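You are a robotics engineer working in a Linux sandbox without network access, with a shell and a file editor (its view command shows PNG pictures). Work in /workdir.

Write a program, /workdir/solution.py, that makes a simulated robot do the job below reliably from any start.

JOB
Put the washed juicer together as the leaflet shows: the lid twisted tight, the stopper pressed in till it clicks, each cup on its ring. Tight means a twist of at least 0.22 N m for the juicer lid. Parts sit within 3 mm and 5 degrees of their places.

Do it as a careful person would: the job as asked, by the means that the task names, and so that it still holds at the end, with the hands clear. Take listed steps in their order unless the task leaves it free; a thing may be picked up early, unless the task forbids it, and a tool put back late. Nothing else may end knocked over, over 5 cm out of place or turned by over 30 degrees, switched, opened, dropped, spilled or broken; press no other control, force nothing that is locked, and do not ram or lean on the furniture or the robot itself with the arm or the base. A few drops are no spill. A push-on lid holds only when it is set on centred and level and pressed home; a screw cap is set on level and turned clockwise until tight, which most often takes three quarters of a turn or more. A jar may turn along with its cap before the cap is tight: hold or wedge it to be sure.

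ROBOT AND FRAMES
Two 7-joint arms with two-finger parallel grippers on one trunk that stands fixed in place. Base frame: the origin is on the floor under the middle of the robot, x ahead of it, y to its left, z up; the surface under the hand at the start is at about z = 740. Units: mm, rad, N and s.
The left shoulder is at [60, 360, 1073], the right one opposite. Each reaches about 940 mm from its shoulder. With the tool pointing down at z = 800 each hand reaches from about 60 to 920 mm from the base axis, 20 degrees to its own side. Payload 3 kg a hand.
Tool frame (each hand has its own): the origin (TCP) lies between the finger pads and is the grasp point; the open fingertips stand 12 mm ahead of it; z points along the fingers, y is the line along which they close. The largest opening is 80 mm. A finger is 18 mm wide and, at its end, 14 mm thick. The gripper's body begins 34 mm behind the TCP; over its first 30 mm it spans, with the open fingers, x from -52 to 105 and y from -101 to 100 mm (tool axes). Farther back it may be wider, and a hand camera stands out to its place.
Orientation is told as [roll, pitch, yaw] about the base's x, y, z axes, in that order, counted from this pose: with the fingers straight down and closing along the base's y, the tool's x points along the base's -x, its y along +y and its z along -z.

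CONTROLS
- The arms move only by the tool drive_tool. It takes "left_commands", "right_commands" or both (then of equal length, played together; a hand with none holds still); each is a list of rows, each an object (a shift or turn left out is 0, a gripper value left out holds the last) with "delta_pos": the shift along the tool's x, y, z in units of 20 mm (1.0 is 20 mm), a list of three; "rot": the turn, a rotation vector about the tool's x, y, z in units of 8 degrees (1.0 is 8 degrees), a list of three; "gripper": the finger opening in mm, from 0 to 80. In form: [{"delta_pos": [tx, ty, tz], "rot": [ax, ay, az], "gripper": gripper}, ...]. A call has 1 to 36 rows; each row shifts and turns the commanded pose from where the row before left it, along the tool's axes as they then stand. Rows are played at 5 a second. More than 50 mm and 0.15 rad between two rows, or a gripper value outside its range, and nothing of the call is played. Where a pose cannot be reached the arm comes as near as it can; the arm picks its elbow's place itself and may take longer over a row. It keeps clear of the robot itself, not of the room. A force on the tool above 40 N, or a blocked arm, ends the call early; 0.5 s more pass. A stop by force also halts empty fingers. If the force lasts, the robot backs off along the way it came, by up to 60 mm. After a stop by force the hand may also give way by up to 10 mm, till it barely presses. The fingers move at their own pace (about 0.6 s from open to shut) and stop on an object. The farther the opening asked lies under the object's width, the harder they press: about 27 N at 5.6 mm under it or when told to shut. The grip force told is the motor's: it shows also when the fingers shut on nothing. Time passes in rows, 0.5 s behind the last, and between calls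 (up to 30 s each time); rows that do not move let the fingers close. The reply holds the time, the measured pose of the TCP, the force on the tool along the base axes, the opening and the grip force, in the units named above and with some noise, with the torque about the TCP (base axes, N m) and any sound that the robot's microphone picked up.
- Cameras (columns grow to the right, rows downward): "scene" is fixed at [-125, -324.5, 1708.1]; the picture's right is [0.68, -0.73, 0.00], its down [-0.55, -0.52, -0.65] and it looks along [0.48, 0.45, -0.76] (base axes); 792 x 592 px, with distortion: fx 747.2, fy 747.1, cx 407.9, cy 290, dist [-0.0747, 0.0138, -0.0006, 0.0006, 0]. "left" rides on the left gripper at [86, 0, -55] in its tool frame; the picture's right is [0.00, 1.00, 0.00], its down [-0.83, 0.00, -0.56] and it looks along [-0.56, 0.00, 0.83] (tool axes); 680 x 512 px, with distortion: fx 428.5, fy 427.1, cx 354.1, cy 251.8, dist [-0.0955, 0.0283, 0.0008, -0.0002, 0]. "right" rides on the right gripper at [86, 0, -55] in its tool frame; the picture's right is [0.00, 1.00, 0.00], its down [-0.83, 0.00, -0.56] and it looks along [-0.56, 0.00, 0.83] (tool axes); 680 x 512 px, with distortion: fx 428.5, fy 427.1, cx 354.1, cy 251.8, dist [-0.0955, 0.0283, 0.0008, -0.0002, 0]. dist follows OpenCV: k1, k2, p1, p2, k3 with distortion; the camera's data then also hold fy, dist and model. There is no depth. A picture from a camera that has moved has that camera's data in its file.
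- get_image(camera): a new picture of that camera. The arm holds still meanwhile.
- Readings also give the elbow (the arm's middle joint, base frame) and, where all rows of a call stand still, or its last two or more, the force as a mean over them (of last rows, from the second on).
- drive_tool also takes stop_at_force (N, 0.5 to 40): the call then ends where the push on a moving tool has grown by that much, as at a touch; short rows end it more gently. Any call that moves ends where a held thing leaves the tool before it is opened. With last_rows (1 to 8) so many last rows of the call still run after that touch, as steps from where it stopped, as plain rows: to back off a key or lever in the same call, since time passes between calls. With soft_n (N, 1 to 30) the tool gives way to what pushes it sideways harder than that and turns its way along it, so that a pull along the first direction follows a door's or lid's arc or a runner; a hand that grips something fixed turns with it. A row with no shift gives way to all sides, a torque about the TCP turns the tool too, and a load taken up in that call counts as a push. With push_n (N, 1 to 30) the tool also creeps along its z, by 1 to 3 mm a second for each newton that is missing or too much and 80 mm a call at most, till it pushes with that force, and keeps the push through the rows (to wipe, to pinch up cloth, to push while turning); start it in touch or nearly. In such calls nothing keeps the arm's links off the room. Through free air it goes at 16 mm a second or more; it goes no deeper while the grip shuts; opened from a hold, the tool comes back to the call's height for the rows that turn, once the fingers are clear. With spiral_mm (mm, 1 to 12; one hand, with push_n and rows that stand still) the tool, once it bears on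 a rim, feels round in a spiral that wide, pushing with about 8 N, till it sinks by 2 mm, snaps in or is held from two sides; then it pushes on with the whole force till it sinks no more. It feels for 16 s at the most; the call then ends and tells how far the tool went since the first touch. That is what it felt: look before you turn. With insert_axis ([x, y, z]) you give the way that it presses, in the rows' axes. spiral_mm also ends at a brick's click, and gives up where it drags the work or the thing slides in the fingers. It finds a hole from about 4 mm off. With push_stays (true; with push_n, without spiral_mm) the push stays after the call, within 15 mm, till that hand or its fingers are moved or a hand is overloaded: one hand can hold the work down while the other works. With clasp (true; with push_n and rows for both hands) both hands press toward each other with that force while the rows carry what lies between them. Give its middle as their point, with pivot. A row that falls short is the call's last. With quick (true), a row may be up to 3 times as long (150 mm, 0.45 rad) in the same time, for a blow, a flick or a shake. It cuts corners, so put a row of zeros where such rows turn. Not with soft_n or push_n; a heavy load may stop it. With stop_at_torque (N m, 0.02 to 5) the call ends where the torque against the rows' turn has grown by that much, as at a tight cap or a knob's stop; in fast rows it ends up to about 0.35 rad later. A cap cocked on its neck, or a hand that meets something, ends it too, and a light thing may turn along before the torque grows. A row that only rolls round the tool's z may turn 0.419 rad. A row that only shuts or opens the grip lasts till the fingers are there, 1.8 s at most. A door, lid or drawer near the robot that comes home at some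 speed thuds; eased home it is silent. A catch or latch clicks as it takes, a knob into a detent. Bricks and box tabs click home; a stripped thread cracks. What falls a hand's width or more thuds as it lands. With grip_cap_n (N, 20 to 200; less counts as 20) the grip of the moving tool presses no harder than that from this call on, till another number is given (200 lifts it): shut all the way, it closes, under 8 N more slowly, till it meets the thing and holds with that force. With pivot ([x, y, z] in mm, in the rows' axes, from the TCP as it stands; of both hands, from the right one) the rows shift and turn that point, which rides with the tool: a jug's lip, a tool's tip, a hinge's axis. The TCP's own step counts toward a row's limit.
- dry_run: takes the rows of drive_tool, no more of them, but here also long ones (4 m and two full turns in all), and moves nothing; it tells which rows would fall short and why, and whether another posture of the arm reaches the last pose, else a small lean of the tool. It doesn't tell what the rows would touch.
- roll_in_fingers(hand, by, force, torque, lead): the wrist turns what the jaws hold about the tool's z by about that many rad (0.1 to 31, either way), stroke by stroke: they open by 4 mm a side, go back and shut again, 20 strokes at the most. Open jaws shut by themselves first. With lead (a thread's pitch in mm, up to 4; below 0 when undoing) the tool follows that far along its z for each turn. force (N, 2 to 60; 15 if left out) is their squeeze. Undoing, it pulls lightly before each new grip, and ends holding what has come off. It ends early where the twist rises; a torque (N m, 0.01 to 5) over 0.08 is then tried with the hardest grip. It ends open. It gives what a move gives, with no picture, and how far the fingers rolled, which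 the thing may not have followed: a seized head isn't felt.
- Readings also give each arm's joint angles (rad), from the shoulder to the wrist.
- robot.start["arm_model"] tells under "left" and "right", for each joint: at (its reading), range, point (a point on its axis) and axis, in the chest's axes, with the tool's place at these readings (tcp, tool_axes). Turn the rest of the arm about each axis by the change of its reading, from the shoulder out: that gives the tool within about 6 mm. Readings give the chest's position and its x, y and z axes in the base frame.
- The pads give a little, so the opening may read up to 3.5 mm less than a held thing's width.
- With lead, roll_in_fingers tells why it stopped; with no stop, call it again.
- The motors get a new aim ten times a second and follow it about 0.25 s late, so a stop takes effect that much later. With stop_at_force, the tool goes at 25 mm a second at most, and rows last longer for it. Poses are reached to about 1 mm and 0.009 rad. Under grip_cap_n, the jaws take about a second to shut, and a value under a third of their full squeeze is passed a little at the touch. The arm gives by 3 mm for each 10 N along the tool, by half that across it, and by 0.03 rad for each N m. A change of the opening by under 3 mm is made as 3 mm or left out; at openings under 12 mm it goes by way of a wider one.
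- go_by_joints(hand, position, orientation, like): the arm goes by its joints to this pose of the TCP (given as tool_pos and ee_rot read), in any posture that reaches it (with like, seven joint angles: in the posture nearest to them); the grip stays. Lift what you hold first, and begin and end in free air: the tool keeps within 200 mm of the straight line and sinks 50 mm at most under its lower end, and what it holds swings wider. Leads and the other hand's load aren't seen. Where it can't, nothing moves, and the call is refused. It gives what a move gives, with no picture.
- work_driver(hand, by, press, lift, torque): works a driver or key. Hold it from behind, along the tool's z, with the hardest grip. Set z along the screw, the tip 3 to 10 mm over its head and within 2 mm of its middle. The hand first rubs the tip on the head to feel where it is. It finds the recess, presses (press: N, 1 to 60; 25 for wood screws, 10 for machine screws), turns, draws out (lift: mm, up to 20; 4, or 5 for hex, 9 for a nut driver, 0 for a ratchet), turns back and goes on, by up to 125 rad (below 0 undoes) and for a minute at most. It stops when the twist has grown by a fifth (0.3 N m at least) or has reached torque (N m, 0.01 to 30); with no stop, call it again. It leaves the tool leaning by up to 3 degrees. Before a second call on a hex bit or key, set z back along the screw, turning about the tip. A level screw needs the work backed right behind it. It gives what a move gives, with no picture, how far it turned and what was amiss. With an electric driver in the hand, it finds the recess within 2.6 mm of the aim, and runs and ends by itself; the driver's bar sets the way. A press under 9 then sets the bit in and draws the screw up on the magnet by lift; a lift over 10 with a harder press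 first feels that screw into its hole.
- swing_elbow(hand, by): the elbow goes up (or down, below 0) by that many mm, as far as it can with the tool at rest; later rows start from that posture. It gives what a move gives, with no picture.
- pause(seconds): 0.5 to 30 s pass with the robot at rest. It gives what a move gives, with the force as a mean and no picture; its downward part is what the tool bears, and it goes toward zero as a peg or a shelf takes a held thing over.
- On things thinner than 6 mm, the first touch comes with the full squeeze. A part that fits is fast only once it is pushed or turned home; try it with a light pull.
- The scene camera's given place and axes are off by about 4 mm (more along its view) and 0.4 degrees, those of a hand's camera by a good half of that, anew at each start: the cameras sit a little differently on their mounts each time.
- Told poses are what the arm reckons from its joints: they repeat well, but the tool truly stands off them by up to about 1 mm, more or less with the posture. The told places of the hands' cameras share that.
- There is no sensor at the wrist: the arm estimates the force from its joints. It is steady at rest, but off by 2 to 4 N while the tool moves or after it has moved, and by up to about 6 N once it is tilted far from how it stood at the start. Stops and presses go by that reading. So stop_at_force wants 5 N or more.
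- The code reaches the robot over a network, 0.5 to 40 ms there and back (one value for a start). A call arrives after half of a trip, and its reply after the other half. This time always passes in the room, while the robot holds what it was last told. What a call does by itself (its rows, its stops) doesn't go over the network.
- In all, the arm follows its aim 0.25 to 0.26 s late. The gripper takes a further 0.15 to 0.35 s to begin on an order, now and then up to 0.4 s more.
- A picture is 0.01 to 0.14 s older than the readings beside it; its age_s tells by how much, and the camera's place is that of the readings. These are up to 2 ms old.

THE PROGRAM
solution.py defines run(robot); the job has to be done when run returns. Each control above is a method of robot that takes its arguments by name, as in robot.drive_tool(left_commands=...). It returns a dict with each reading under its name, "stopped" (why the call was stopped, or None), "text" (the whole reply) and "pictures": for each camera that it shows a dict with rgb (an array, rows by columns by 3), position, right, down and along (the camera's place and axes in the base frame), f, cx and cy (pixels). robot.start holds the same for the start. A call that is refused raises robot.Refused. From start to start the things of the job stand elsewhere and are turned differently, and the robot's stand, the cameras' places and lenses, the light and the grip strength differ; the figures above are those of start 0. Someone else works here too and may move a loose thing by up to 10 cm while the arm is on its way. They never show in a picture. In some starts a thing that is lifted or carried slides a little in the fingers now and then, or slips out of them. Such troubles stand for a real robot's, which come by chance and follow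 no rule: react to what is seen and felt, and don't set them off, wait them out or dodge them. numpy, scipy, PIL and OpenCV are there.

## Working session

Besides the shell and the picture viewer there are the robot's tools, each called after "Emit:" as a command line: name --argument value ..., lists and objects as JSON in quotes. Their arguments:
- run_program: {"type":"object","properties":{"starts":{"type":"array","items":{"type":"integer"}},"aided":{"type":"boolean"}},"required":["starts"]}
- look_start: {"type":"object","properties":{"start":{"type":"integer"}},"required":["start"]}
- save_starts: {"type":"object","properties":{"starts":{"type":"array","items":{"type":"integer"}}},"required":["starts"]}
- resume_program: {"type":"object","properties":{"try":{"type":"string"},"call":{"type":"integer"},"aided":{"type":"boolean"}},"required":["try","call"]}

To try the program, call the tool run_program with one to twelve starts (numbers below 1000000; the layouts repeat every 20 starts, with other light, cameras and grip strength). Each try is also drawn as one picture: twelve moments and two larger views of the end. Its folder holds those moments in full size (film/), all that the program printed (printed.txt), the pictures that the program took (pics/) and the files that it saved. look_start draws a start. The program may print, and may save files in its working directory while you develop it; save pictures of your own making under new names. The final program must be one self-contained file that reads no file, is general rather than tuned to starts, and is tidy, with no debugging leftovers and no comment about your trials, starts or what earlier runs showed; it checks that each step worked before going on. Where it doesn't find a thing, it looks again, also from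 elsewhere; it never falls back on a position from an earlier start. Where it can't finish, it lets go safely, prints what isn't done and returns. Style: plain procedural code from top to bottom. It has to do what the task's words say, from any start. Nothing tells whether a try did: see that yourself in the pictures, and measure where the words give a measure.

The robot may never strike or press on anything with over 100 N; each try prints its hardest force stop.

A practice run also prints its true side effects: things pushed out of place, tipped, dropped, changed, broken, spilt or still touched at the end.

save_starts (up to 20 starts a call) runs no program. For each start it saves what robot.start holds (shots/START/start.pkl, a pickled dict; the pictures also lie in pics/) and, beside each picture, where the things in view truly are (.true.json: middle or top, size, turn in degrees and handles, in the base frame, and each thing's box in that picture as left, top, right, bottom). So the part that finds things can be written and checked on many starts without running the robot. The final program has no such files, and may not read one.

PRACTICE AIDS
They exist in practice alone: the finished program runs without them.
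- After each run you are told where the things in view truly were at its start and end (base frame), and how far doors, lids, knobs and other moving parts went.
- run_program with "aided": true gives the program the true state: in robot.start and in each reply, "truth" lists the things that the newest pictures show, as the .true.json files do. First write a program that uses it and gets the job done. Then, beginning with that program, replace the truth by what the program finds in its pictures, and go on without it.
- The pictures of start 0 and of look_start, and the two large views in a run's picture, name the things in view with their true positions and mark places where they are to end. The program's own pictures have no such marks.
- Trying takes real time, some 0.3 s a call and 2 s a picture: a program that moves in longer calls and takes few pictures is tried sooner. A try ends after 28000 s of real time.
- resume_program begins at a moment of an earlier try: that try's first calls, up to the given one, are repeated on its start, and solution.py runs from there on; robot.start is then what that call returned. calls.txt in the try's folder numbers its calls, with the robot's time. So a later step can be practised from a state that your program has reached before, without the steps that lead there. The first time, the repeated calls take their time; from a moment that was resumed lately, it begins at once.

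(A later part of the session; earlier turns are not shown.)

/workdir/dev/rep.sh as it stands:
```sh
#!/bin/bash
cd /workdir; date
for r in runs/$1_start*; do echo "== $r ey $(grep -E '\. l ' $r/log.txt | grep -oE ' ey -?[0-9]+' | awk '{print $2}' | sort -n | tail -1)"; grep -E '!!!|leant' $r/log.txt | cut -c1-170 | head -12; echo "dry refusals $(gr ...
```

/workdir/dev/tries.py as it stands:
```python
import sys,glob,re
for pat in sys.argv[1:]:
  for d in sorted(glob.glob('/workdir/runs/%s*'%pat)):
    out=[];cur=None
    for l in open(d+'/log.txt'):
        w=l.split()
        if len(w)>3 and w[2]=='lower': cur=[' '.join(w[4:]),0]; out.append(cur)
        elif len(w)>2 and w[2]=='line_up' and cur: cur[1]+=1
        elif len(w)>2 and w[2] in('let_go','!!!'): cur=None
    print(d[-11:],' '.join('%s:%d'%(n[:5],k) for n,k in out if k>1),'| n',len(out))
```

```bash
cd /workdir && dev/rep.sh 038; grep -n -B45 -A25 '!!!' runs/038_start205/log.txt | sed -n 1,110p | cut -c1-220
```

```text
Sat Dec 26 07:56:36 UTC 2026
== runs/038_start204 ey 384
 105  132.4 !!! travel the seal is not in the left hand
 146  184.1 !!! take the seal is not in the left hand
 182  227.6 !!! reach_for the seal is not where it was
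dry refusals 0
== runs/038_start205 ey 385
 263  324.9 !!! check_seated the auger does not sit right
 515  626.3 !!! travel the hopper is not in the right hand
dry refusals 0
== runs/038_start206 ey 395
dry refusals 0
== runs/038_start207 ey 396
 119  157.0 !!! take the seal is not in the left hand
dry refusals 0
== runs/038_start208 ey 435
dry refusals 0
== runs/038_start209 ey 413
 197  245.3 !!! reach_for the auger is not where it was
dry refusals 0
== runs/038_start210 ey 397
 257  325.4 !!! reach_for the auger is not where it was
dry refusals 0
== runs/038_start211 ey 411
  70   93.0 !!! reach_for something is in the way to the bowl
  76   99.9 !!! reach_for the bowl is not where it was
dry refusals 0
38_start204  | n 12
38_start205 auger:5 | n 13
38_start206  | n 12
38_start207  | n 12
38_start208  | n 12
38_start209  | n 12
38_start210  | n 12
38_start211 bowl:2 | n 12
293- 232  285.4 let_go left
294- 233  286.5      . l 1 [625.6, -58.7, 907.7] [0.4, 0.4, 0.4] F [0.6, 0.4, 1.6] Tz 0.04 w 16.1 0.1 el 43 ey 240 q13 [0.37, 0.33]  
295- 234  290.4      . l 6 [625.8, -57.9, 991.6] [0.3, 0.4, 0.4] F [2.2, -0.6, 0.0] Tz -0.03 w 16.1 0.0 el 37 ey 249 q13 [0.36, 0.35]  
296- 234  290.4 check_seated left strainer
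297- 235  290.4    fit bowl q 0.71 moved [0.4, 0.1, 0.7] yaw -0.2 tilt 0.0 ERR [-0.1, -0.6, 0.7] yaw -0.3 truetilt 0 age 0
298- 235  290.4    fit strainer q 0.72 moved [-0.2, 0.3, 0.8] yaw 0.0 tilt 0.1 ERR [0.1, 0.1, 0.6] yaw 0.0 truetilt 0 age 0
299- 235  290.4 ===== put_on auger cpu 86
300- 235  290.4 take auger ('left', (66, 22, 6, 0), 0, 0, 0, 0)
301- 235  290.4 reach_for auger left
302- 236  292.0      . l 1 [625.8, -57.9, 991.7] [0.3, 0.4, 0.4] F [2.3, -0.5, 0.0] Tz -0.02 w 43.0 0.0 el 37 ey 249 q13 [0.36, 0.35]  
303- 236  292.0 travel left
304- 238  294.5      . l 6 [405.4, -14.2, 991.2] [-0.1, -0.3, 0.1] F [0.2, -0.7, 0.9] Tz 0.11 w 43.0 0.0 el 3 ey 301 q13 [0.36, 0.46]  
305- 239  295.8      . l 3 [404.9, -13.1, 886.6] [-0.4, 0.2, 0.1] F [-1.5, -0.6, 0.5] Tz 0.14 w 43.0 0.0 el 28 ey 277 q13 [0.38, 0.44]  
306- 240  295.8    fit auger q 0.68 moved [0.7, -0.0, 0.1] yaw 0.0 tilt 0.0 ERR [0.1, 0.1, 0.1] yaw 0.0 truetilt 0 age 0
307- 241  297.6      . l 2 [405.9, -12.0, 857.2] [0.0, -0.1, 0.1] F [-0.1, -0.9, -0.3] Tz 0.11 w 43.0 0.1 el 36 ey 268 q13 [0.4, 0.4]  
308- 242  300.9      . l 10 [405.5, -12.8, 812.6] [0.0, -0.1, 0.1] F [-1.4, -1.1, 2.3] Tz 0.09 w 43.0 0.0 el 45 ey 251 q13 [0.45, 0.33]  
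309- 243  300.9    fit auger q 0.61 moved [-0.1, -0.1, 0.3] yaw 0.0 tilt 0.0 ERR [0.1, 0.0, 0.3] yaw 0.0 truetilt 0 age 0
310- 244  301.8      . l 1 [406.6, -13.2, 811.1] [0.3, 0.4, -0.4] F [0.5, -0.1, 1.3] Tz 0.1 w 43.0 0.1 el 46 ey 251 q13 [0.45, 0.34]  
311- 245  302.6      . l 1 [405.8, -12.8, 813.1] [0.0, -0.1, 0.1] F [1.2, 0.5, 1.9] Tz -0.05 w 43.0 0.0 el 45 ey 251 q13 [0.45, 0.33]  
312- 246  304.3      . l 3 [405.8, -12.8, 813.1] [0.1, -0.1, 0.1] F [0.7, 0.5, 1.3] Tz -0.04 w 21.3 31.9 el 45 ey 251 q13 [0.45, 0.33]  
313- 247  305.4      . l 3 [405.8, -12.7, 841.2] [0.0, -0.1, 0.0] F [-0.3, 0.3, -1.1] Tz -0.03 w 21.3 32.0 el 40 ey 262 q13 [0.42, 0.37]  
314- 247  305.4 travel left
315- 249  306.9      . l 5 [405.7, -12.5, 1005.4] [0.0, 0.0, 0.1] F [0.1, -0.6, -0.3] Tz 0.12 w 21.3 32.4 el 6 ey 304 q13 [0.36, 0.46]  
316- 250  308.6      . l 6 [625.6, -21.5, 1005.7] [0.0, -0.1, 0.1] F [-0.8, 0.3, -0.4] Tz 0.04 w 21.3 32.3 el 37 ey 270 q13 [0.29, 0.37]  
317- 250  308.6 line_up left auger
318- 251  308.6    fit auger q 0.46 moved [-0.0, 0.2, 0.4] yaw -0.0 tilt 0.4 ERR [0.1, 0.6, 0.0] yaw 0.0 truetilt 0 age 0
319- 251  308.6    fit motor q 0.68 moved [0.8, 0.0, 1.3] yaw 0.0 tilt 0.0 ERR [-0.4, -0.3, 1.3] yaw 0.0 truetilt 0 age 0
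320- 251  308.6 lower left auger
321- 252  309.9      . l 1 [624.4, -22.0, 1005.8] [-0.2, -0.5, -0.4] F [0.2, 0.6, -0.1] Tz -0.07 w 21.3 32.0 el 37 ey 270 q13 [0.29, 0.37]  
322- 253  310.6      . l 1 [625.4, -21.3, 1005.3] [0.4, -0.4, 0.1] F [0.2, 0.7, -0.7] Tz 0.0 w 21.3 32.3 el 36 ey 269 q13 [0.29, 0.37]  
323- 254  313.3      . l 11 [624.8, -21.9, 949.9] [0.2, -0.7, 0.1] F [0.1, -0.1, 0.8] Tz 0.1 w 21.3 31.4 el 40 ey 264 q13 [0.3, 0.35]  
324- 254  313.3 line_up left auger
325- 255  313.3    fit auger q 0.43 moved [-0.0, -0.3, -0.1] yaw 0.0 tilt 0.1 ERR [0.6, 0.1, 0.1] yaw 0.0 truetilt 1 age 0
326- 255  313.3    fit motor q 0.70 moved [-0.0, -0.2, 1.0] yaw -0.0 tilt 0.0 ERR [-0.4, -0.6, 1.0] yaw 0.0 truetilt 0 age 0
327- 256  314.3      . l 1 [624.6, -21.9, 951.2] [0.2, -0.7, 0.1] F [-0.2, 0.2, 0.6] Tz 0.08 w 21.3 32.3 el 40 ey 264 q13 [0.3, 0.35]  
328- 257  315.0      . l 1 [624.7, -21.9, 950.9] [0.5, -0.2, -0.4] F [0.0, 0.0, 0.8] Tz -0.01 w 21.3 32.0 el 41 ey 264 q13 [0.3, 0.35]  
329- 258  316.3      . l 4 [624.4, -20.9, 942.9] [0.2, -0.7, 0.1] F [-0.1, 1.2, 0.8] Tz 0.21 w 21.3 32.0 el 41 ey 264 q13 [0.3, 0.34]  
330- 259  318.2      . l 7 [625.1, -21.2, 926.5] [0.2, -0.6, 0.1] F [0.9, -0.8, 0.7] Tz 0.28 w 21.3 32.2 el 42 ey 262 q13 [0.31, 0.34]  
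331- 260  319.9      . l 4 [625.2, -21.5, 921.3] [0.3, -0.7, 0.1] F [1.1, 1.1, 1.4] Tz 0.19 w 21.3 32.0 el 41 ey 260 q13 [0.31, 0.33]  stopped in row 4 (left hand): the force on the tool changed by as much as was asked; 
332- 260  319.9 let_go left
333- 261  321.0      . l 1 [625.2, -21.5, 921.3] [0.3, -0.7, -0.4] F [0.2, 0.6, 0.3] Tz 0.18 w 34.3 0.1 el 42 ey 261 q13 [0.31, 0.34]  
334- 262  324.9      . l 6 [625.1, -21.2, 1006.2] [0.3, -0.7, -0.4] F [0.4, -1.8, -0.7] Tz 0.0 w 34.3 0.1 el 35 ey 268 q13 [0.3, 0.35]  
335- 262  324.9 check_seated left auger
336- 263  324.9    fit motor q 0.69 moved [0.4, -0.1, 1.4] yaw 0.0 tilt 0.0 ERR [-0.0, -0.6, 1.4] yaw 0.0 truetilt 0 age 0
337- 263  324.9    fit auger q 0.70 moved [3.5, 1.6, 2.2] yaw 0.0 tilt 3.8 ERR [1.1, 0.3, 2.2] yaw 0.0 truetilt 0 age 0
338: 263  324.9 !!! check_seated the auger does not sit right
339- 263  324.9 recover
340- 264  328.1      . l 5 [625.1, -20.7, 1065.8] [0.3, -0.7, -0.4] F [0.2, 0.4, -0.4] Tz -0.03 w 34.3 0.0 el 31 ey 271 q13 [0.3, 0.36]  
341- 264  328.1 take auger ('right', (66, 22, 6, 0), 0, 0, 0, 0)
342- 264  328.1 reach_for auger right
343- 264  328.1 travel left
344- 266  329.9      . l 6 [552.2, 168.9, 1064.9] [-0.1, -0.3, -0.0] F [-0.6, 0.1, 0.9] Tz 0.11 w 34.3 0.1 el 5 ey 332 q13 [0.09, 0.28]  
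345- 267  331.6      . l 6 [478.9, 359.7, 1067.8] [0.0, -0.1, -0.1] F [0.0, -2.0, 1.9] Tz 0.1 w 34.3 0.0 el 6 ey 354 q13 [-0.05, 0.04]  
346- 268  333.2      . l 5 [481.1, 360.1, 1260.5] [0.2, -0.2, -0.1] F [-0.3, -0.4, -0.8] Tz -0.14 w 34.3 0.0 el 6 ey 354 q13 [-0.05, 0.04]  
347- 269  334.3      . r 1 [481.1, -359.6, 1259.6] [0.0, 0.0, -0.4] F [-0.6, -1.6, -1.0] Tz -0.02 w 43.0 0.0 el 19 ey -341 q13 [-0.16, 0.13]  
348- 269  334.3 travel right
349- 271  336.0      . r 6 [480.8, -359.8, 1029.8] [0.0, 0.1, -0.3] F [0.1, 0.5, 2.1] Tz -0.03 w 43.0 0.1 el 15 ey -345 q13 [-0.14, 0.14]  
350- 272  337.6      . r 5 [550.3, -190.0, 1030.2] [0.0, -1.7, 7.2] F [-0.2, -3.2, 1.3] Tz 0.02 w 43.0 0.1 el 6 ey -333 q13 [-0.0, 0.34]  
351- 273  339.2      . r 5 [619.8, -23.4, 1029.7] [0.0, -4.0, 15.0] F [-1.7, -1.9, 0.0] Tz -0.02 w 43.0 0.0 el 33 ey -296 q13 [0.17, 0.42]  
352- 274  340.0      . r 1 [620.0, -23.1, 997.1] [0.0, -4.0, 15.0] F [2.0, -1.7, 2.5] Tz -0.11 w 43.0 0.0 el 36 ey -294 q13 [0.18, 0.4]  
353- 275  340.0    fit auger q 0.69 moved [-0.2, 0.3, 0.2] yaw 0.0 tilt 5.0 ERR [0.1, 0.3, 2.3] yaw 0.0 truetilt 0 age 0
354- 276  342.0      . r 3 [619.4, -22.6, 966.9] [0.3, -4.9, 15.1] F [-1.1, -1.4, 0.2] Tz 0.1 w 43.0 0.1 el 39 ey -292 q13 [0.19, 0.39]  
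355- 277  344.3      . r 9 [623.0, -22.1, 922.2] [0.3, -4.9, 15.0] F [-0.8, 0.3, 2.8] Tz -0.12 w 43.0 0.0 el 43 ey -286 q13 [0.21, 0.36]  
356- 278  344.3    fit auger q 0.43 moved [0.6, -0.1, -0.6] yaw -0.0 tilt 5.7 ERR [0.3, 0.2, 1.6] yaw 0.0 truetilt 0 age 0
357- 279  345.2      . r 1 [623.5, -21.0, 921.2] [-0.5, -5.7, 15.1] F [0.9, -0.2, 1.7] Tz -0.08 w 43.0 0.0 el 43 ey -285 q13 [0.22, 0.35]  
358- 280  346.0      . r 1 [622.8, -22.0, 921.3] [0.3, -5.7, 15.0] F [0.3, -1.3, 0.7] Tz -0.08 w 43.0 0.2 el 43 ey -287 q13 [0.21, 0.36]  
359- 281  347.5      . r 3 [622.6, -22.0, 921.6] [0.3, -5.6, 15.1] F [-0.1, -1.1, 0.9] Tz -0.05 w 21.3 31.9 el 43 ey -287 q13 [0.21, 0.36]  
360- 282  349.8      . r 9 [621.9, -21.5, 1006.2] [0.0, -5.9, 15.1] F [1.2, -1.4, -2.8] Tz -0.18 w 21.3 32.5 el 34 ey -294 q13 [0.19, 0.39]  
361- 282  349.8 travel right
362- 284  350.9      . r 3 [626.0, -21.2, 1006.5] [-0.5, -0.3, 0.2] F [-1.2, -1.0, 0.0] Tz -0.06 w 21.3 32.7 el 33 ey -286 q13 [0.24, 0.35]  
363- 284  350.9 line_up right auger
--
610- 473  578.7 touch_top right gate
611- 473  578.7 travel right
612- 475  579.8      . r 3 [480.8, -360.0, 1144.4] [-0.1, 0.1, -0.1] F [-0.6, -0.4, 1.9] Tz -0.15 w 0.0 25.0 el 12 ey -348 q13 [-0.1, 0.08]  
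613- 476  580.9      . r 3 [480.2, -359.3, 1029.5] [-0.1, 0.1, -0.1] F [1.5, -0.7, 0.7] Tz -0.16 w 0.0 25.0 el 10 ey -350 q13 [-0.09, 0.09]  
614- 477  582.8      . r 7 [553.7, -229.2, 1028.8] [0.1, -7.4, 45.8] F [-1.1, -1.8, 1.8] Tz -0.12 w 0.0 24.9 el 5 ey -344 q13 [0.11, 0.13]  
615- 478  584.8      . r 7 [627.4, -99.0, 1029.9] [-0.2, -14.9, 92.3] F [-0.9, -1.7, 1.5] Tz -0.17 w 0.0 24.5 el 13 ey -317 q13 [0.18, 0.22]  
616- 479  586.0      . r 3 [626.7, -98.9, 918.0] [-0.2, -15.0, 91.6] F [1.2, 1.1, 1.8] Tz -0.06 w 0.0 25.3 el 23 ey -307 q13 [0.18, 0.22]  
617- 480  586.8      . r 1 [627.2, -98.4, 906.1] [0.2, -15.2, 91.6] F [1.1, -1.4, 1.8] Tz -0.02 w 0.0 25.6 el 24 ey -306 q13 [0.18, 0.22]  
618- 481  587.5      . r 1 [627.7, -99.4, 906.2] [-0.3, -15.0, 92.2] F [1.6, 0.1, 3.0] Tz 0.01 w 0.0 25.0 el 25 ey -307 q13 [0.18, 0.22]  
619- 482  589.6      . r 7 [626.7, -98.8, 893.0] [0.0, -14.5, 91.6] F [-0.8, -0.4, 2.3] Tz -0.13 w 0.0 24.8 el 25 ey -304 q13 [0.19, 0.22]  stopped in row 7 (right hand): the force on the tool changed by as much as was a
620- 483  590.5      . r 2 [627.1, -99.1, 892.9] [0.4, -14.8, 91.5] F [-0.3, 1.6, 4.1] Tz -0.11 w 0.0 24.9 el 26 ey -305 q13 [0.18, 0.22]  
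621- 484  591.4      . l 2 [625.1, 60.7, 892.4] [-0.1, -15.0, -89.3] F [-1.4, 0.7, 5.6] Tz 0.18 w 0.0 25.0 el 34 ey 297 q13 [0.19, 0.27]  
622- 485  592.3      . l 2 [625.3, 60.6, 892.3] [0.0, -14.9, -89.3] F [-1.9, 0.8, 7.5] Tz 0.19 w 0.0 25.2 el 34 ey 297 q13 [0.2, 0.27]  
623- 486  593.2      . l 2 [625.5, 60.5, 892.3] [0.0, -14.9, -89.3] F [-2.5, 1.1, 9.3] Tz 0.19 w 0.0 25.1 el 34 ey 297 q13 [0.2, 0.27]  
624- 487  594.1      . l 2 [625.7, 60.5, 892.2] [0.0, -14.9, -89.3] F [-4.0, 1.6, 12.8] Tz 0.2 w 0.0 24.6 el 34 ey 297 q13 [0.2, 0.27]  
625- 488  595.1      . l 2 [625.6, 60.6, 892.1] [0.2, -15.0, -89.4] F [-2.5, 0.6, 14.6] Tz 0.19 w 0.0 25.2 el 34 ey 297 q13 [0.2, 0.27]  
626- 489  596.0      . l 2 [625.7, 60.6, 892.0] [0.2, -15.0, -89.4] F [-2.8, 0.7, 16.3] Tz 0.18 w 0.0 25.6 el 34 ey 297 q13 [0.2, 0.27]  
627- 490  596.9      . l 2 [625.2, 61.0, 891.0] [0.2, -14.9, -89.4] F [-4.1, 1.7, 19.1] Tz 0.3 w 0.0 25.4 el 35 ey 297 q13 [0.2, 0.27]  heard: snap
628- 491  598.2      . l 4 [624.6, 61.5, 917.7] [-0.1, -15.0, -89.3] F [-0.9, -0.2, 0.9] Tz 0.12 w 0.0 24.7 el 31 ey 300 q13 [0.19, 0.28]  
629- 492  599.3      . r 3 [627.1, -98.3, 916.2] [0.4, -14.8, 91.5] F [1.0, -1.2, 1.7] Tz -0.09 w 0.0 25.0 el 24 ey -307 q13 [0.18, 0.22]  
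630- 492  599.3 ===== put_on hopper cpu 97
631- 492  599.3 take hopper ('right', (41.5, 3, 9, 42.9), 0, 1, 0, 0)
632- 492  599.3 reach_for hopper right
633- 492  599.3 travel left
634- 494  600.7      . l 3 [624.4, 61.1, 1027.2] [-0.1, -14.9, -89.3] F [-0.9, -0.2, 0.1] Tz 0.19 w 0.0 24.9 el 19 ey 310 q13 [0.17, 0.29]  
635- 495  602.6      . l 7 [552.4, 211.1, 1027.7] [0.0, -7.7, -44.5] F [1.0, 0.9, 0.5] Tz 0.05 w 0.0 25.4 el 6 ey 341 q13 [0.1, 0.18]  
636- 496  604.8      . l 7 [480.7, 359.5, 1027.9] [0.0, 0.2, -0.1] F [0.4, -1.3, 2.2] Tz 0.2 w 0.0 24.5 el 10 ey 350 q13 [-0.1, 0.1]  
637- 497  605.9      . l 3 [480.3, 359.6, 1143.3] [0.0, 0.1, -0.2] F [-0.4, -0.2, -0.8] Tz 0.1 w 0.0 24.8 el 12 ey 348 q13 [-0.09, 0.08]  
638- 498  607.0      . l 3 [480.2, 359.2, 1261.2] [0.0, 0.1, -0.2] F [0.0, -0.3, -0.4] Tz 0.08 w 0.0 25.2 el 11 ey 349 q13 [-0.09, 0.07]  
639- 499  608.2      . r 1 [627.1, -98.5, 916.6] [0.4, -14.8, 91.5] F [0.5, -0.7, -0.2] Tz -0.14 w 24.1 0.2 el 24 ey -307 q13 [0.18, 0.22]  
640- 499  608.2 travel right
641- 501  610.1      . r 7 [621.9, -248.6, 916.6] [0.0, -7.7, 45.8] F [1.1, 0.4, -0.9] Tz 0.01 w 24.1 0.1 el 1 ey -330 q13 [0.2, -0.02]  
642- 502  612.0      . r 7 [617.2, -398.3, 917.2] [0.1, -0.1, -0.0] F [0.7, 0.2, 0.0] Tz -0.08 w 24.1 0.0 el 17 ey -354 q13 [0.16, -0.23]  
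643- 503  613.2      . r 0 [617.1, -397.9, 917.0] [0.0, 0.0, 0.1] F [1.0, -1.8, 0.1] Tz -0.08 w 24.1 0.0 el 1 ey -372 q13 [-0.09, 0.02] J 
644- 504  614.1      . r 2 [617.0, -398.4, 865.5] [0.1, 0.0, 0.1] F [0.9, -1.4, 1.2] Tz -0.09 w 24.1 0.0 el 2 ey -375 q13 [-0.09, 0.02]  
645- 505  614.1    fit hopper q 0.88 moved [-0.1, 0.1, -0.7] yaw 0.0 tilt 0.0 ERR [-1.1, 0.4, -0.2] yaw 0.0 truetilt 0 age 0
646- 506  616.1      . r 3 [616.5, -399.2, 836.0] [0.1, 0.0, -0.4] F [-0.3, -0.7, 1.9] Tz -0.04 w 24.1 0.1 el 2 ey -376 q13 [-0.09, 0.02]  
647- 507  618.6      . r 10 [617.5, -399.0, 789.3] [0.1, 0.0, 0.1] F [0.7, 0.8, 1.5] Tz -0.1 w 24.1 0.0 el 3 ey -379 q13 [-0.09, 0.02]  
```

```bash
cd /workdir && grep -n -iE 'force limit|above 40|40 N|backed|stopped' runs/038_start207/log.txt | cut -c1-260 | grep -v 'grown\|touch' | head -20; echo; grep -n -B14 -A30 '!!!' runs/038_start211/log.txt | sed -n 1,70p | cut -c1-240
```

```text
121: 101  135.0      . l 4 [538.3, 84.5, 875.7] [0.0, 0.8, -32.0] F [-1.3, 0.5, -0.7] Tz -0.09 w 3.5 39.1 el 31 ey 299 q13 [0.2, 0.32]  stopped in row 4 (left hand): the force on the tool changed by as much as was asked; the commanded pose now lies on the row'
143: 117  152.8      . l 3 [335.0, -54.6, 758.6] [0.0, -0.1, -0.1] F [-0.8, 0.4, -2.3] Tz 0.01 w 28.2 22.1 el 76 ey 218 q13 [0.53, 0.37]  stopped in row 3 (left hand): the held thing left the tool; the commanded pose is now the measured one
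207: 173  221.4      . l 7 [510.1, 45.3, 855.4] [-0.3, -0.2, -2.1] F [0.4, 0.3, 0.7] Tz -0.04 w 35.2 19.6 el 60 ey 303 q13 [0.09, 0.5]  stopped in row 7 (left hand): the force on the tool changed by as much as was asked; the commanded pose now lies on the row'
208: 174  222.8      . l 3 [510.4, 45.5, 852.4] [-0.8, 0.0, -2.0] F [-0.5, 0.1, 0.8] Tz -0.03 w 35.2 19.9 el 60 ey 303 q13 [0.09, 0.5]  stopped in row 3 (left hand): the force on the tool changed by as much as was asked; the commanded pose now lies on the row'
224: 184  234.2      . l 7 [511.4, 44.8, 860.3] [0.0, 0.1, -17.0] F [-0.2, 0.3, -0.1] Tz -0.2 w 21.4 0.0 el 61 ey 305 q13 [0.07, 0.53]  stops so far: 1, the hardest at 40 N | stopped in row 7 (left hand): the force on the tool passed its limit at 40 N (the rea
225: 185  235.2      . l 3 [511.4, 44.7, 860.3] [0.0, 0.1, -17.0] F [0.1, 0.4, -0.7] Tz -0.25 w 21.4 0.0 el 61 ey 305 q13 [0.07, 0.53]  stops so far: 1, the hardest at 40 N | stopped in row 2 (left hand): the force on the tool changed by as much as was asked; 
226: 186  236.1      . l 2 [511.7, 44.5, 860.2] [0.0, 0.0, -17.0] F [-1.8, 1.6, 6.3] Tz -0.25 w 21.4 0.0 el 61 ey 305 q13 [0.07, 0.52]  stops so far: 1, the hardest at 40 N
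227: 187  237.8      . l 6 [511.3, 44.9, 917.5] [0.0, 0.1, -17.0] F [-0.1, -0.3, -1.5] Tz -0.17 w 21.4 0.1 el 45 ey 310 q13 [0.02, 0.59]  stops so far: 1, the hardest at 40 N
231: 188  239.2      . l 1 [511.3, 44.8, 917.4] [0.0, 0.1, -17.0] F [-0.1, -0.2, -1.5] Tz -0.17 w 24.6 0.0 el 45 ey 310 q13 [0.02, 0.59]  stops so far: 1, the hardest at 40 N
233: 190  241.5      . l 9 [374.0, 160.3, 917.0] [0.0, 0.0, 45.2] F [1.6, -1.0, -0.2] Tz -0.04 w 24.6 0.0 el 49 ey 316 q13 [0.04, 0.57]  stops so far: 1, the hardest at 40 N
234: 191  242.4      . l 2 [374.1, 160.0, 876.1] [0.1, 0.0, 45.0] F [0.0, -0.1, -0.7] Tz -0.08 w 24.6 0.0 el 26 ey 313 q13 [-0.01, 0.61]  stops so far: 1, the hardest at 40 N
236: 193  244.4      . l 3 [373.9, 160.0, 845.4] [0.1, 0.0, 44.9] F [0.7, 0.2, 1.5] Tz -0.18 w 24.6 0.1 el 0 ey 316 q13 [-0.05, 0.62]  stops so far: 1, the hardest at 40 N
237: 194  246.7      . l 9 [374.3, 160.3, 800.1] [-0.3, -0.2, 44.9] F [-0.9, 0.7, 1.3] Tz -0.08 w 24.6 0.0 el 38 ey 320 q13 [0.05, 0.41]  stops so far: 1, the hardest at 40 N
239: 196  247.6      . l 1 [373.5, 160.9, 800.0] [0.1, 0.5, 44.9] F [0.3, -0.2, 0.9] Tz -0.18 w 24.6 0.0 el 41 ey 322 q13 [0.02, 0.44]  stops so far: 1, the hardest at 40 N
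240: 197  248.5      . l 1 [373.8, 160.4, 801.2] [0.0, -0.3, 45.0] F [1.1, 0.7, 0.0] Tz -0.16 w 24.6 0.1 el 37 ey 320 q13 [0.05, 0.42]  stops so far: 1, the hardest at 40 N
241: 198  250.0      . l 3 [373.9, 160.4, 801.3] [0.0, -0.4, 45.0] F [0.5, 0.6, 0.0] Tz -0.22 w 3.8 38.9 el 36 ey 320 q13 [0.05, 0.42]  stops so far: 1, the hardest at 40 N
242: 199  251.2      . l 3 [373.7, 160.4, 829.8] [-0.2, 0.2, 44.9] F [0.3, 0.3, -2.8] Tz -0.24 w 3.8 39.4 el 15 ey 319 q13 [-0.05, 0.59]  stops so far: 1, the hardest at 40 N
244: 201  252.6      . l 4 [373.5, 161.0, 974.6] [0.0, 0.0, 45.0] F [0.1, 0.3, -1.9] Tz -0.09 w 3.8 39.1 el 83 ey 314 q13 [0.0, 0.6]  stops so far: 1, the hardest at 40 N
245: 202  254.5      . l 7 [510.4, 0.0, 975.3] [-0.3, -0.2, -2.1] F [-0.4, 0.9, -1.2] Tz -0.01 w 3.8 39.4 el 45 ey 306 q13 [0.01, 0.69]  stops so far: 1, the hardest at 40 N
250: 204  255.5      . l 1 [510.2, 2.2, 975.7] [-0.1, 0.3, -2.0] F [0.1, -0.6, -1.0] Tz -0.17 w 3.8 38.9 el 44 ey 307 q13 [0.01, 0.69]  stops so far: 1, the hardest at 40 N

72-  57   46.2 reach_for bowl left
73-  57   46.2 travel right
74-  59   79.3      . r 13 [479.9, -358.9, 1084.9] [0.1, 0.3, -0.3] F [0.7, 1.4, -0.1] Tz 0.07 w 80.0 0.0 el 21 ey -339 q13 [-0.17, 0.16]  
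75-  60   81.6      . r 5 [480.6, -358.8, 1259.8] [0.1, 0.1, 0.0] F [1.2, -1.1, -1.1] Tz -0.03 w 80.0 0.1 el 20 ey -340 q13 [-0.17, 0.13]  
76-  61   83.0      . l 1 [479.8, 360.6, 1260.1] [-0.1, -0.2, -0.4] F [-0.7, 0.4, -0.6] Tz 0.17 w 23.5 0.0 el 37 ey 323 q13 [-0.3, 0.23]  
77-  61   83.0 travel left
78-  63   84.2      . l 3 [478.9, 360.9, 1142.5] [-0.1, -0.2, -0.4] F [-0.3, 0.5, -0.3] Tz 0.19 w 23.5 0.0 el 37 ey 323 q13 [-0.28, 0.24]  
79-  64   85.4      . l 3 [479.6, 360.1, 1024.5] [-0.1, -0.1, -0.4] F [-1.2, 0.7, 0.5] Tz 0.25 w 23.5 0.0 el 29 ey 331 q13 [-0.27, 0.26]  
80-  65   86.5      . l 3 [595.7, 363.9, 1025.3] [0.0, 0.1, -11.9] F [-1.3, 0.5, 0.5] Tz 0.12 w 23.5 0.0 el 1 ey 362 q13 [-0.27, 0.26]  
81-  66   88.2      . l 5 [594.7, 363.1, 854.0] [0.1, -0.1, -11.8] F [-0.3, 0.6, -0.8] Tz 0.12 w 23.5 0.1 el 26 ey 387 q13 [-0.27, 0.25]  
82-  67   88.2    fit bowl q 0.67 moved [-0.1, 0.5, -0.1] yaw -0.0 tilt 0.0 ERR [-0.1, 0.6, -0.1] yaw -0.0 truetilt 0 age 0
83-  68   90.1      . l 2 [595.1, 364.5, 825.7] [0.0, 0.0, -12.2] F [-0.8, 1.1, 0.7] Tz 0.19 w 23.5 0.0 el 29 ey 391 q13 [-0.26, 0.23]  
84-  69   92.1      . l 10 [595.1, 364.0, 802.0] [0.0, 0.0, -12.3] F [-0.1, 1.0, 0.4] Tz 0.16 w 23.5 0.0 el 32 ey 393 q13 [-0.24, 0.21]  stopped in row 7 (left hand): the force on the tool changed by as much as was asked; the commanded pose
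85-  70   93.0      . l 5 [595.1, 363.9, 802.0] [0.0, -0.1, -12.3] F [0.3, 0.0, 1.1] Tz 0.18 w 23.5 0.0 el 32 ey 393 q13 [-0.24, 0.21]  stopped in row 2 (left hand): the force on the tool changed by as much as was asked; the commanded pose 
86:  70   93.0 !!! reach_for something is in the way to the bowl
87-  70   93.0 recover
88-  71   96.0      . l 5 [594.1, 364.2, 861.8] [0.0, 0.0, -12.2] F [-0.4, 0.4, -1.3] Tz 0.15 w 23.5 0.0 el 25 ey 386 q13 [-0.27, 0.25]  
89-  71   96.0 take bowl ('left', (40, 3, 0, 48.25), 0, -1, 0, 120)
90-  71   96.0 reach_for bowl left
91-  71   96.0 travel left
92-  73   96.8      . l 1 [594.3, 364.5, 875.7] [0.0, -0.1, -12.3] F [-0.2, -0.8, -1.0] Tz 0.04 w 23.5 0.0 el 23 ey 384 q13 [-0.27, 0.26]  
93-  74   99.2      . l 9 [621.2, 285.1, 873.9] [0.2, 0.3, 48.4] F [-1.2, 1.1, 0.5] Tz 0.13 w 23.5 0.1 el 13 ey 348 q13 [0.01, 0.12]  
94-  75   99.9      . l 1 [620.8, 284.7, 856.2] [-0.2, -0.2, 47.7] F [-0.5, 1.2, 0.2] Tz 0.34 w 23.5 0.0 el 13 ey 347 q13 [0.02, 0.11]  
95-  76   99.9    fit bowl q 0.06 moved [-0.1, -1.6, -0.4] yaw -1.1 tilt 0.0 ERR [28.8, -71.9, -0.4] yaw 4.8 truetilt 0 age 0
96:  76   99.9 !!! reach_for the bowl is not where it was
97-  76   99.9 recover
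98-  77  103.1      . l 5 [620.6, 284.2, 915.4] [-0.2, -0.1, 47.7] F [-0.6, 0.8, -1.6] Tz 0.06 w 23.5 0.0 el 10 ey 348 q13 [0.01, 0.12]  
99-  77  103.1 find bowl
100-  78  104.5      . l 1 [620.4, 284.7, 915.4] [-0.2, -0.1, 47.7] F [-0.3, 1.0, -0.8] Tz 0.18 w 79.5 0.1 el 10 ey 348 q13 [0.01, 0.12]  
101-  78  104.5 travel left
102-  80  105.3      . l 1 [620.5, 284.3, 940.4] [-0.2, -0.1, 47.7] F [0.8, -0.4, -0.1] Tz 0.2 w 79.5 0.0 el 8 ey 348 q13 [0.01, 0.13]  
103-  81  108.5      . l 13 [512.4, 388.0, 939.7] [-0.2, -0.1, -45.0] F [1.1, -1.1, 0.5] Tz 0.07 w 79.5 0.0 el 2 ey 362 q13 [-0.16, 0.1]  
104-  82  108.5 travel left
105-  84  110.5      . l 7 [485.1, 318.8, 940.1] [0.2, 0.0, 0.2] F [0.6, 0.7, -0.7] Tz 0.13 w 79.5 0.1 el 10 ey 346 q13 [-0.12, 0.23]  
106-  85  110.5 travel left
107-  87  112.7      . l 7 [479.5, 218.4, 940.6] [0.0, -10.0, 45.1] F [0.5, 0.4, 0.7] Tz 0.07 w 79.5 0.2 el 23 ey 324 q13 [-0.15, 0.52]  
108-  88  112.7    search bowl q 0.63 [556.4, 387.2] ERR [0.6, 0.2, -0.4] yaw -0.2 truetilt 0 age 0
109-  88  112.7    fallen bowl q 0.27 tilt 178 ERR [6.1, 1.0, 1.5] yaw 4.1 truetilt 0 age 0 spots [[581.0, 319.0], [747.0, 485.0], [731.0, 417.0], [679.0, 469.0], [511.0, 369.0]] cpu 18
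110-  88  112.7 take bowl ('left', (40, 3, 0, 48.25), 0, -1, 0, 90)
111-  88  112.7 reach_for bowl left
112-  89  133.3      . l 1 [479.5, 218.0, 940.2] [0.0, -9.8, 44.8] F [-0.5, 0.5, 0.5] Tz 0.11 w 24.4 0.1 el 22 ey 324 q13 [-0.15, 0.52]  
113-  89  133.3 travel left
114-  91  134.9      . l 5 [565.6, 339.5, 940.5] [0.0, 0.2, 11.7] F [-1.0, -1.5, -0.6] Tz 0.16 w 24.4 0.1 el 6 ey 362 q13 [-0.25, 0.29]  
115-  92  136.0      . l 3 [566.8, 340.6, 854.5] [0.2, -0.3, 12.0] F [0.1, 1.0, 1.3] Tz 0.18 w 24.4 0.1 el 28 ey 382 q13 [-0.29, 0.31]  
116-  93  136.0    fit bowl q 0.67 moved [-0.7, -0.8, 0.6] yaw 0.3 tilt 0.0 ERR [-0.1, -0.7, 0.2] yaw 0.1 truetilt 0 age 0
117-  94  138.0      . l 2 [565.9, 338.7, 824.5] [-0.2, -0.2, 12.0] F [0.0, 0.1, 1.3] Tz 0.25 w 24.4 0.0 el 34 ey 386 q13 [-0.27, 0.28]  
118-  95  140.3      . l 9 [565.7, 339.4, 779.5] [0.0, -0.1, 12.3] F [0.0, 0.4, 0.7] Tz 0.11 w 24.4 0.0 el 37 ey 388 q13 [-0.22, 0.22]  
119-  96  140.3    fit bowl q 0.59 moved [1.2, 0.1, -0.3] yaw -0.1 tilt 0.0 ERR [1.1, -0.6, -0.7] yaw 0.0 truetilt 0 age 0
120-  97  141.4      . l 1 [566.8, 340.1, 779.5] [0.0, 0.4, 12.4] F [0.2, -0.3, 0.7] Tz 0.06 w 24.4 0.0 el 37 ey 389 q13 [-0.22, 0.22]  
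121-  98  142.2      . l 1 [567.0, 338.7, 779.8] [0.0, -0.1, 11.9] F [0.1, 0.4, -0.1] Tz 0.19 w 24.4 0.1 el 37 ey 388 q13 [-0.22, 0.22]  
122-  99  143.7      . l 3 [567.0, 338.5, 779.8] [0.1, -0.1, 11.8] F [-0.3, 0.5, -0.2] Tz 0.15 w 2.6 35.0 el 37 ey 388 q13 [-0.21, 0.22]  
123- 100  144.8      . l 3 [566.6, 340.2, 809.3] [-0.1, -0.1, 11.9] F [-0.3, 0.6, -2.0] Tz 0.27 w 2.6 35.0 el 35 ey 387 q13 [-0.25, 0.26]  
124- 100  144.8 travel left
125- 102  146.2      . l 4 [567.0, 339.6, 935.3] [-0.1, 0.0, 11.9] F [-0.2, -0.1, -1.4] Tz 0.11 w 2.6 35.1 el 9 ey 365 q13 [-0.3, 0.34]  
126- 103  147.7      . l 5 [567.5, 164.3, 935.1] [0.0, 0.0, 5.6] F [0.8, 0.5, -1.6] Tz 0.13 w 2.6 35.3 el 25 ey 335 q13 [-0.09, 0.46]  
```

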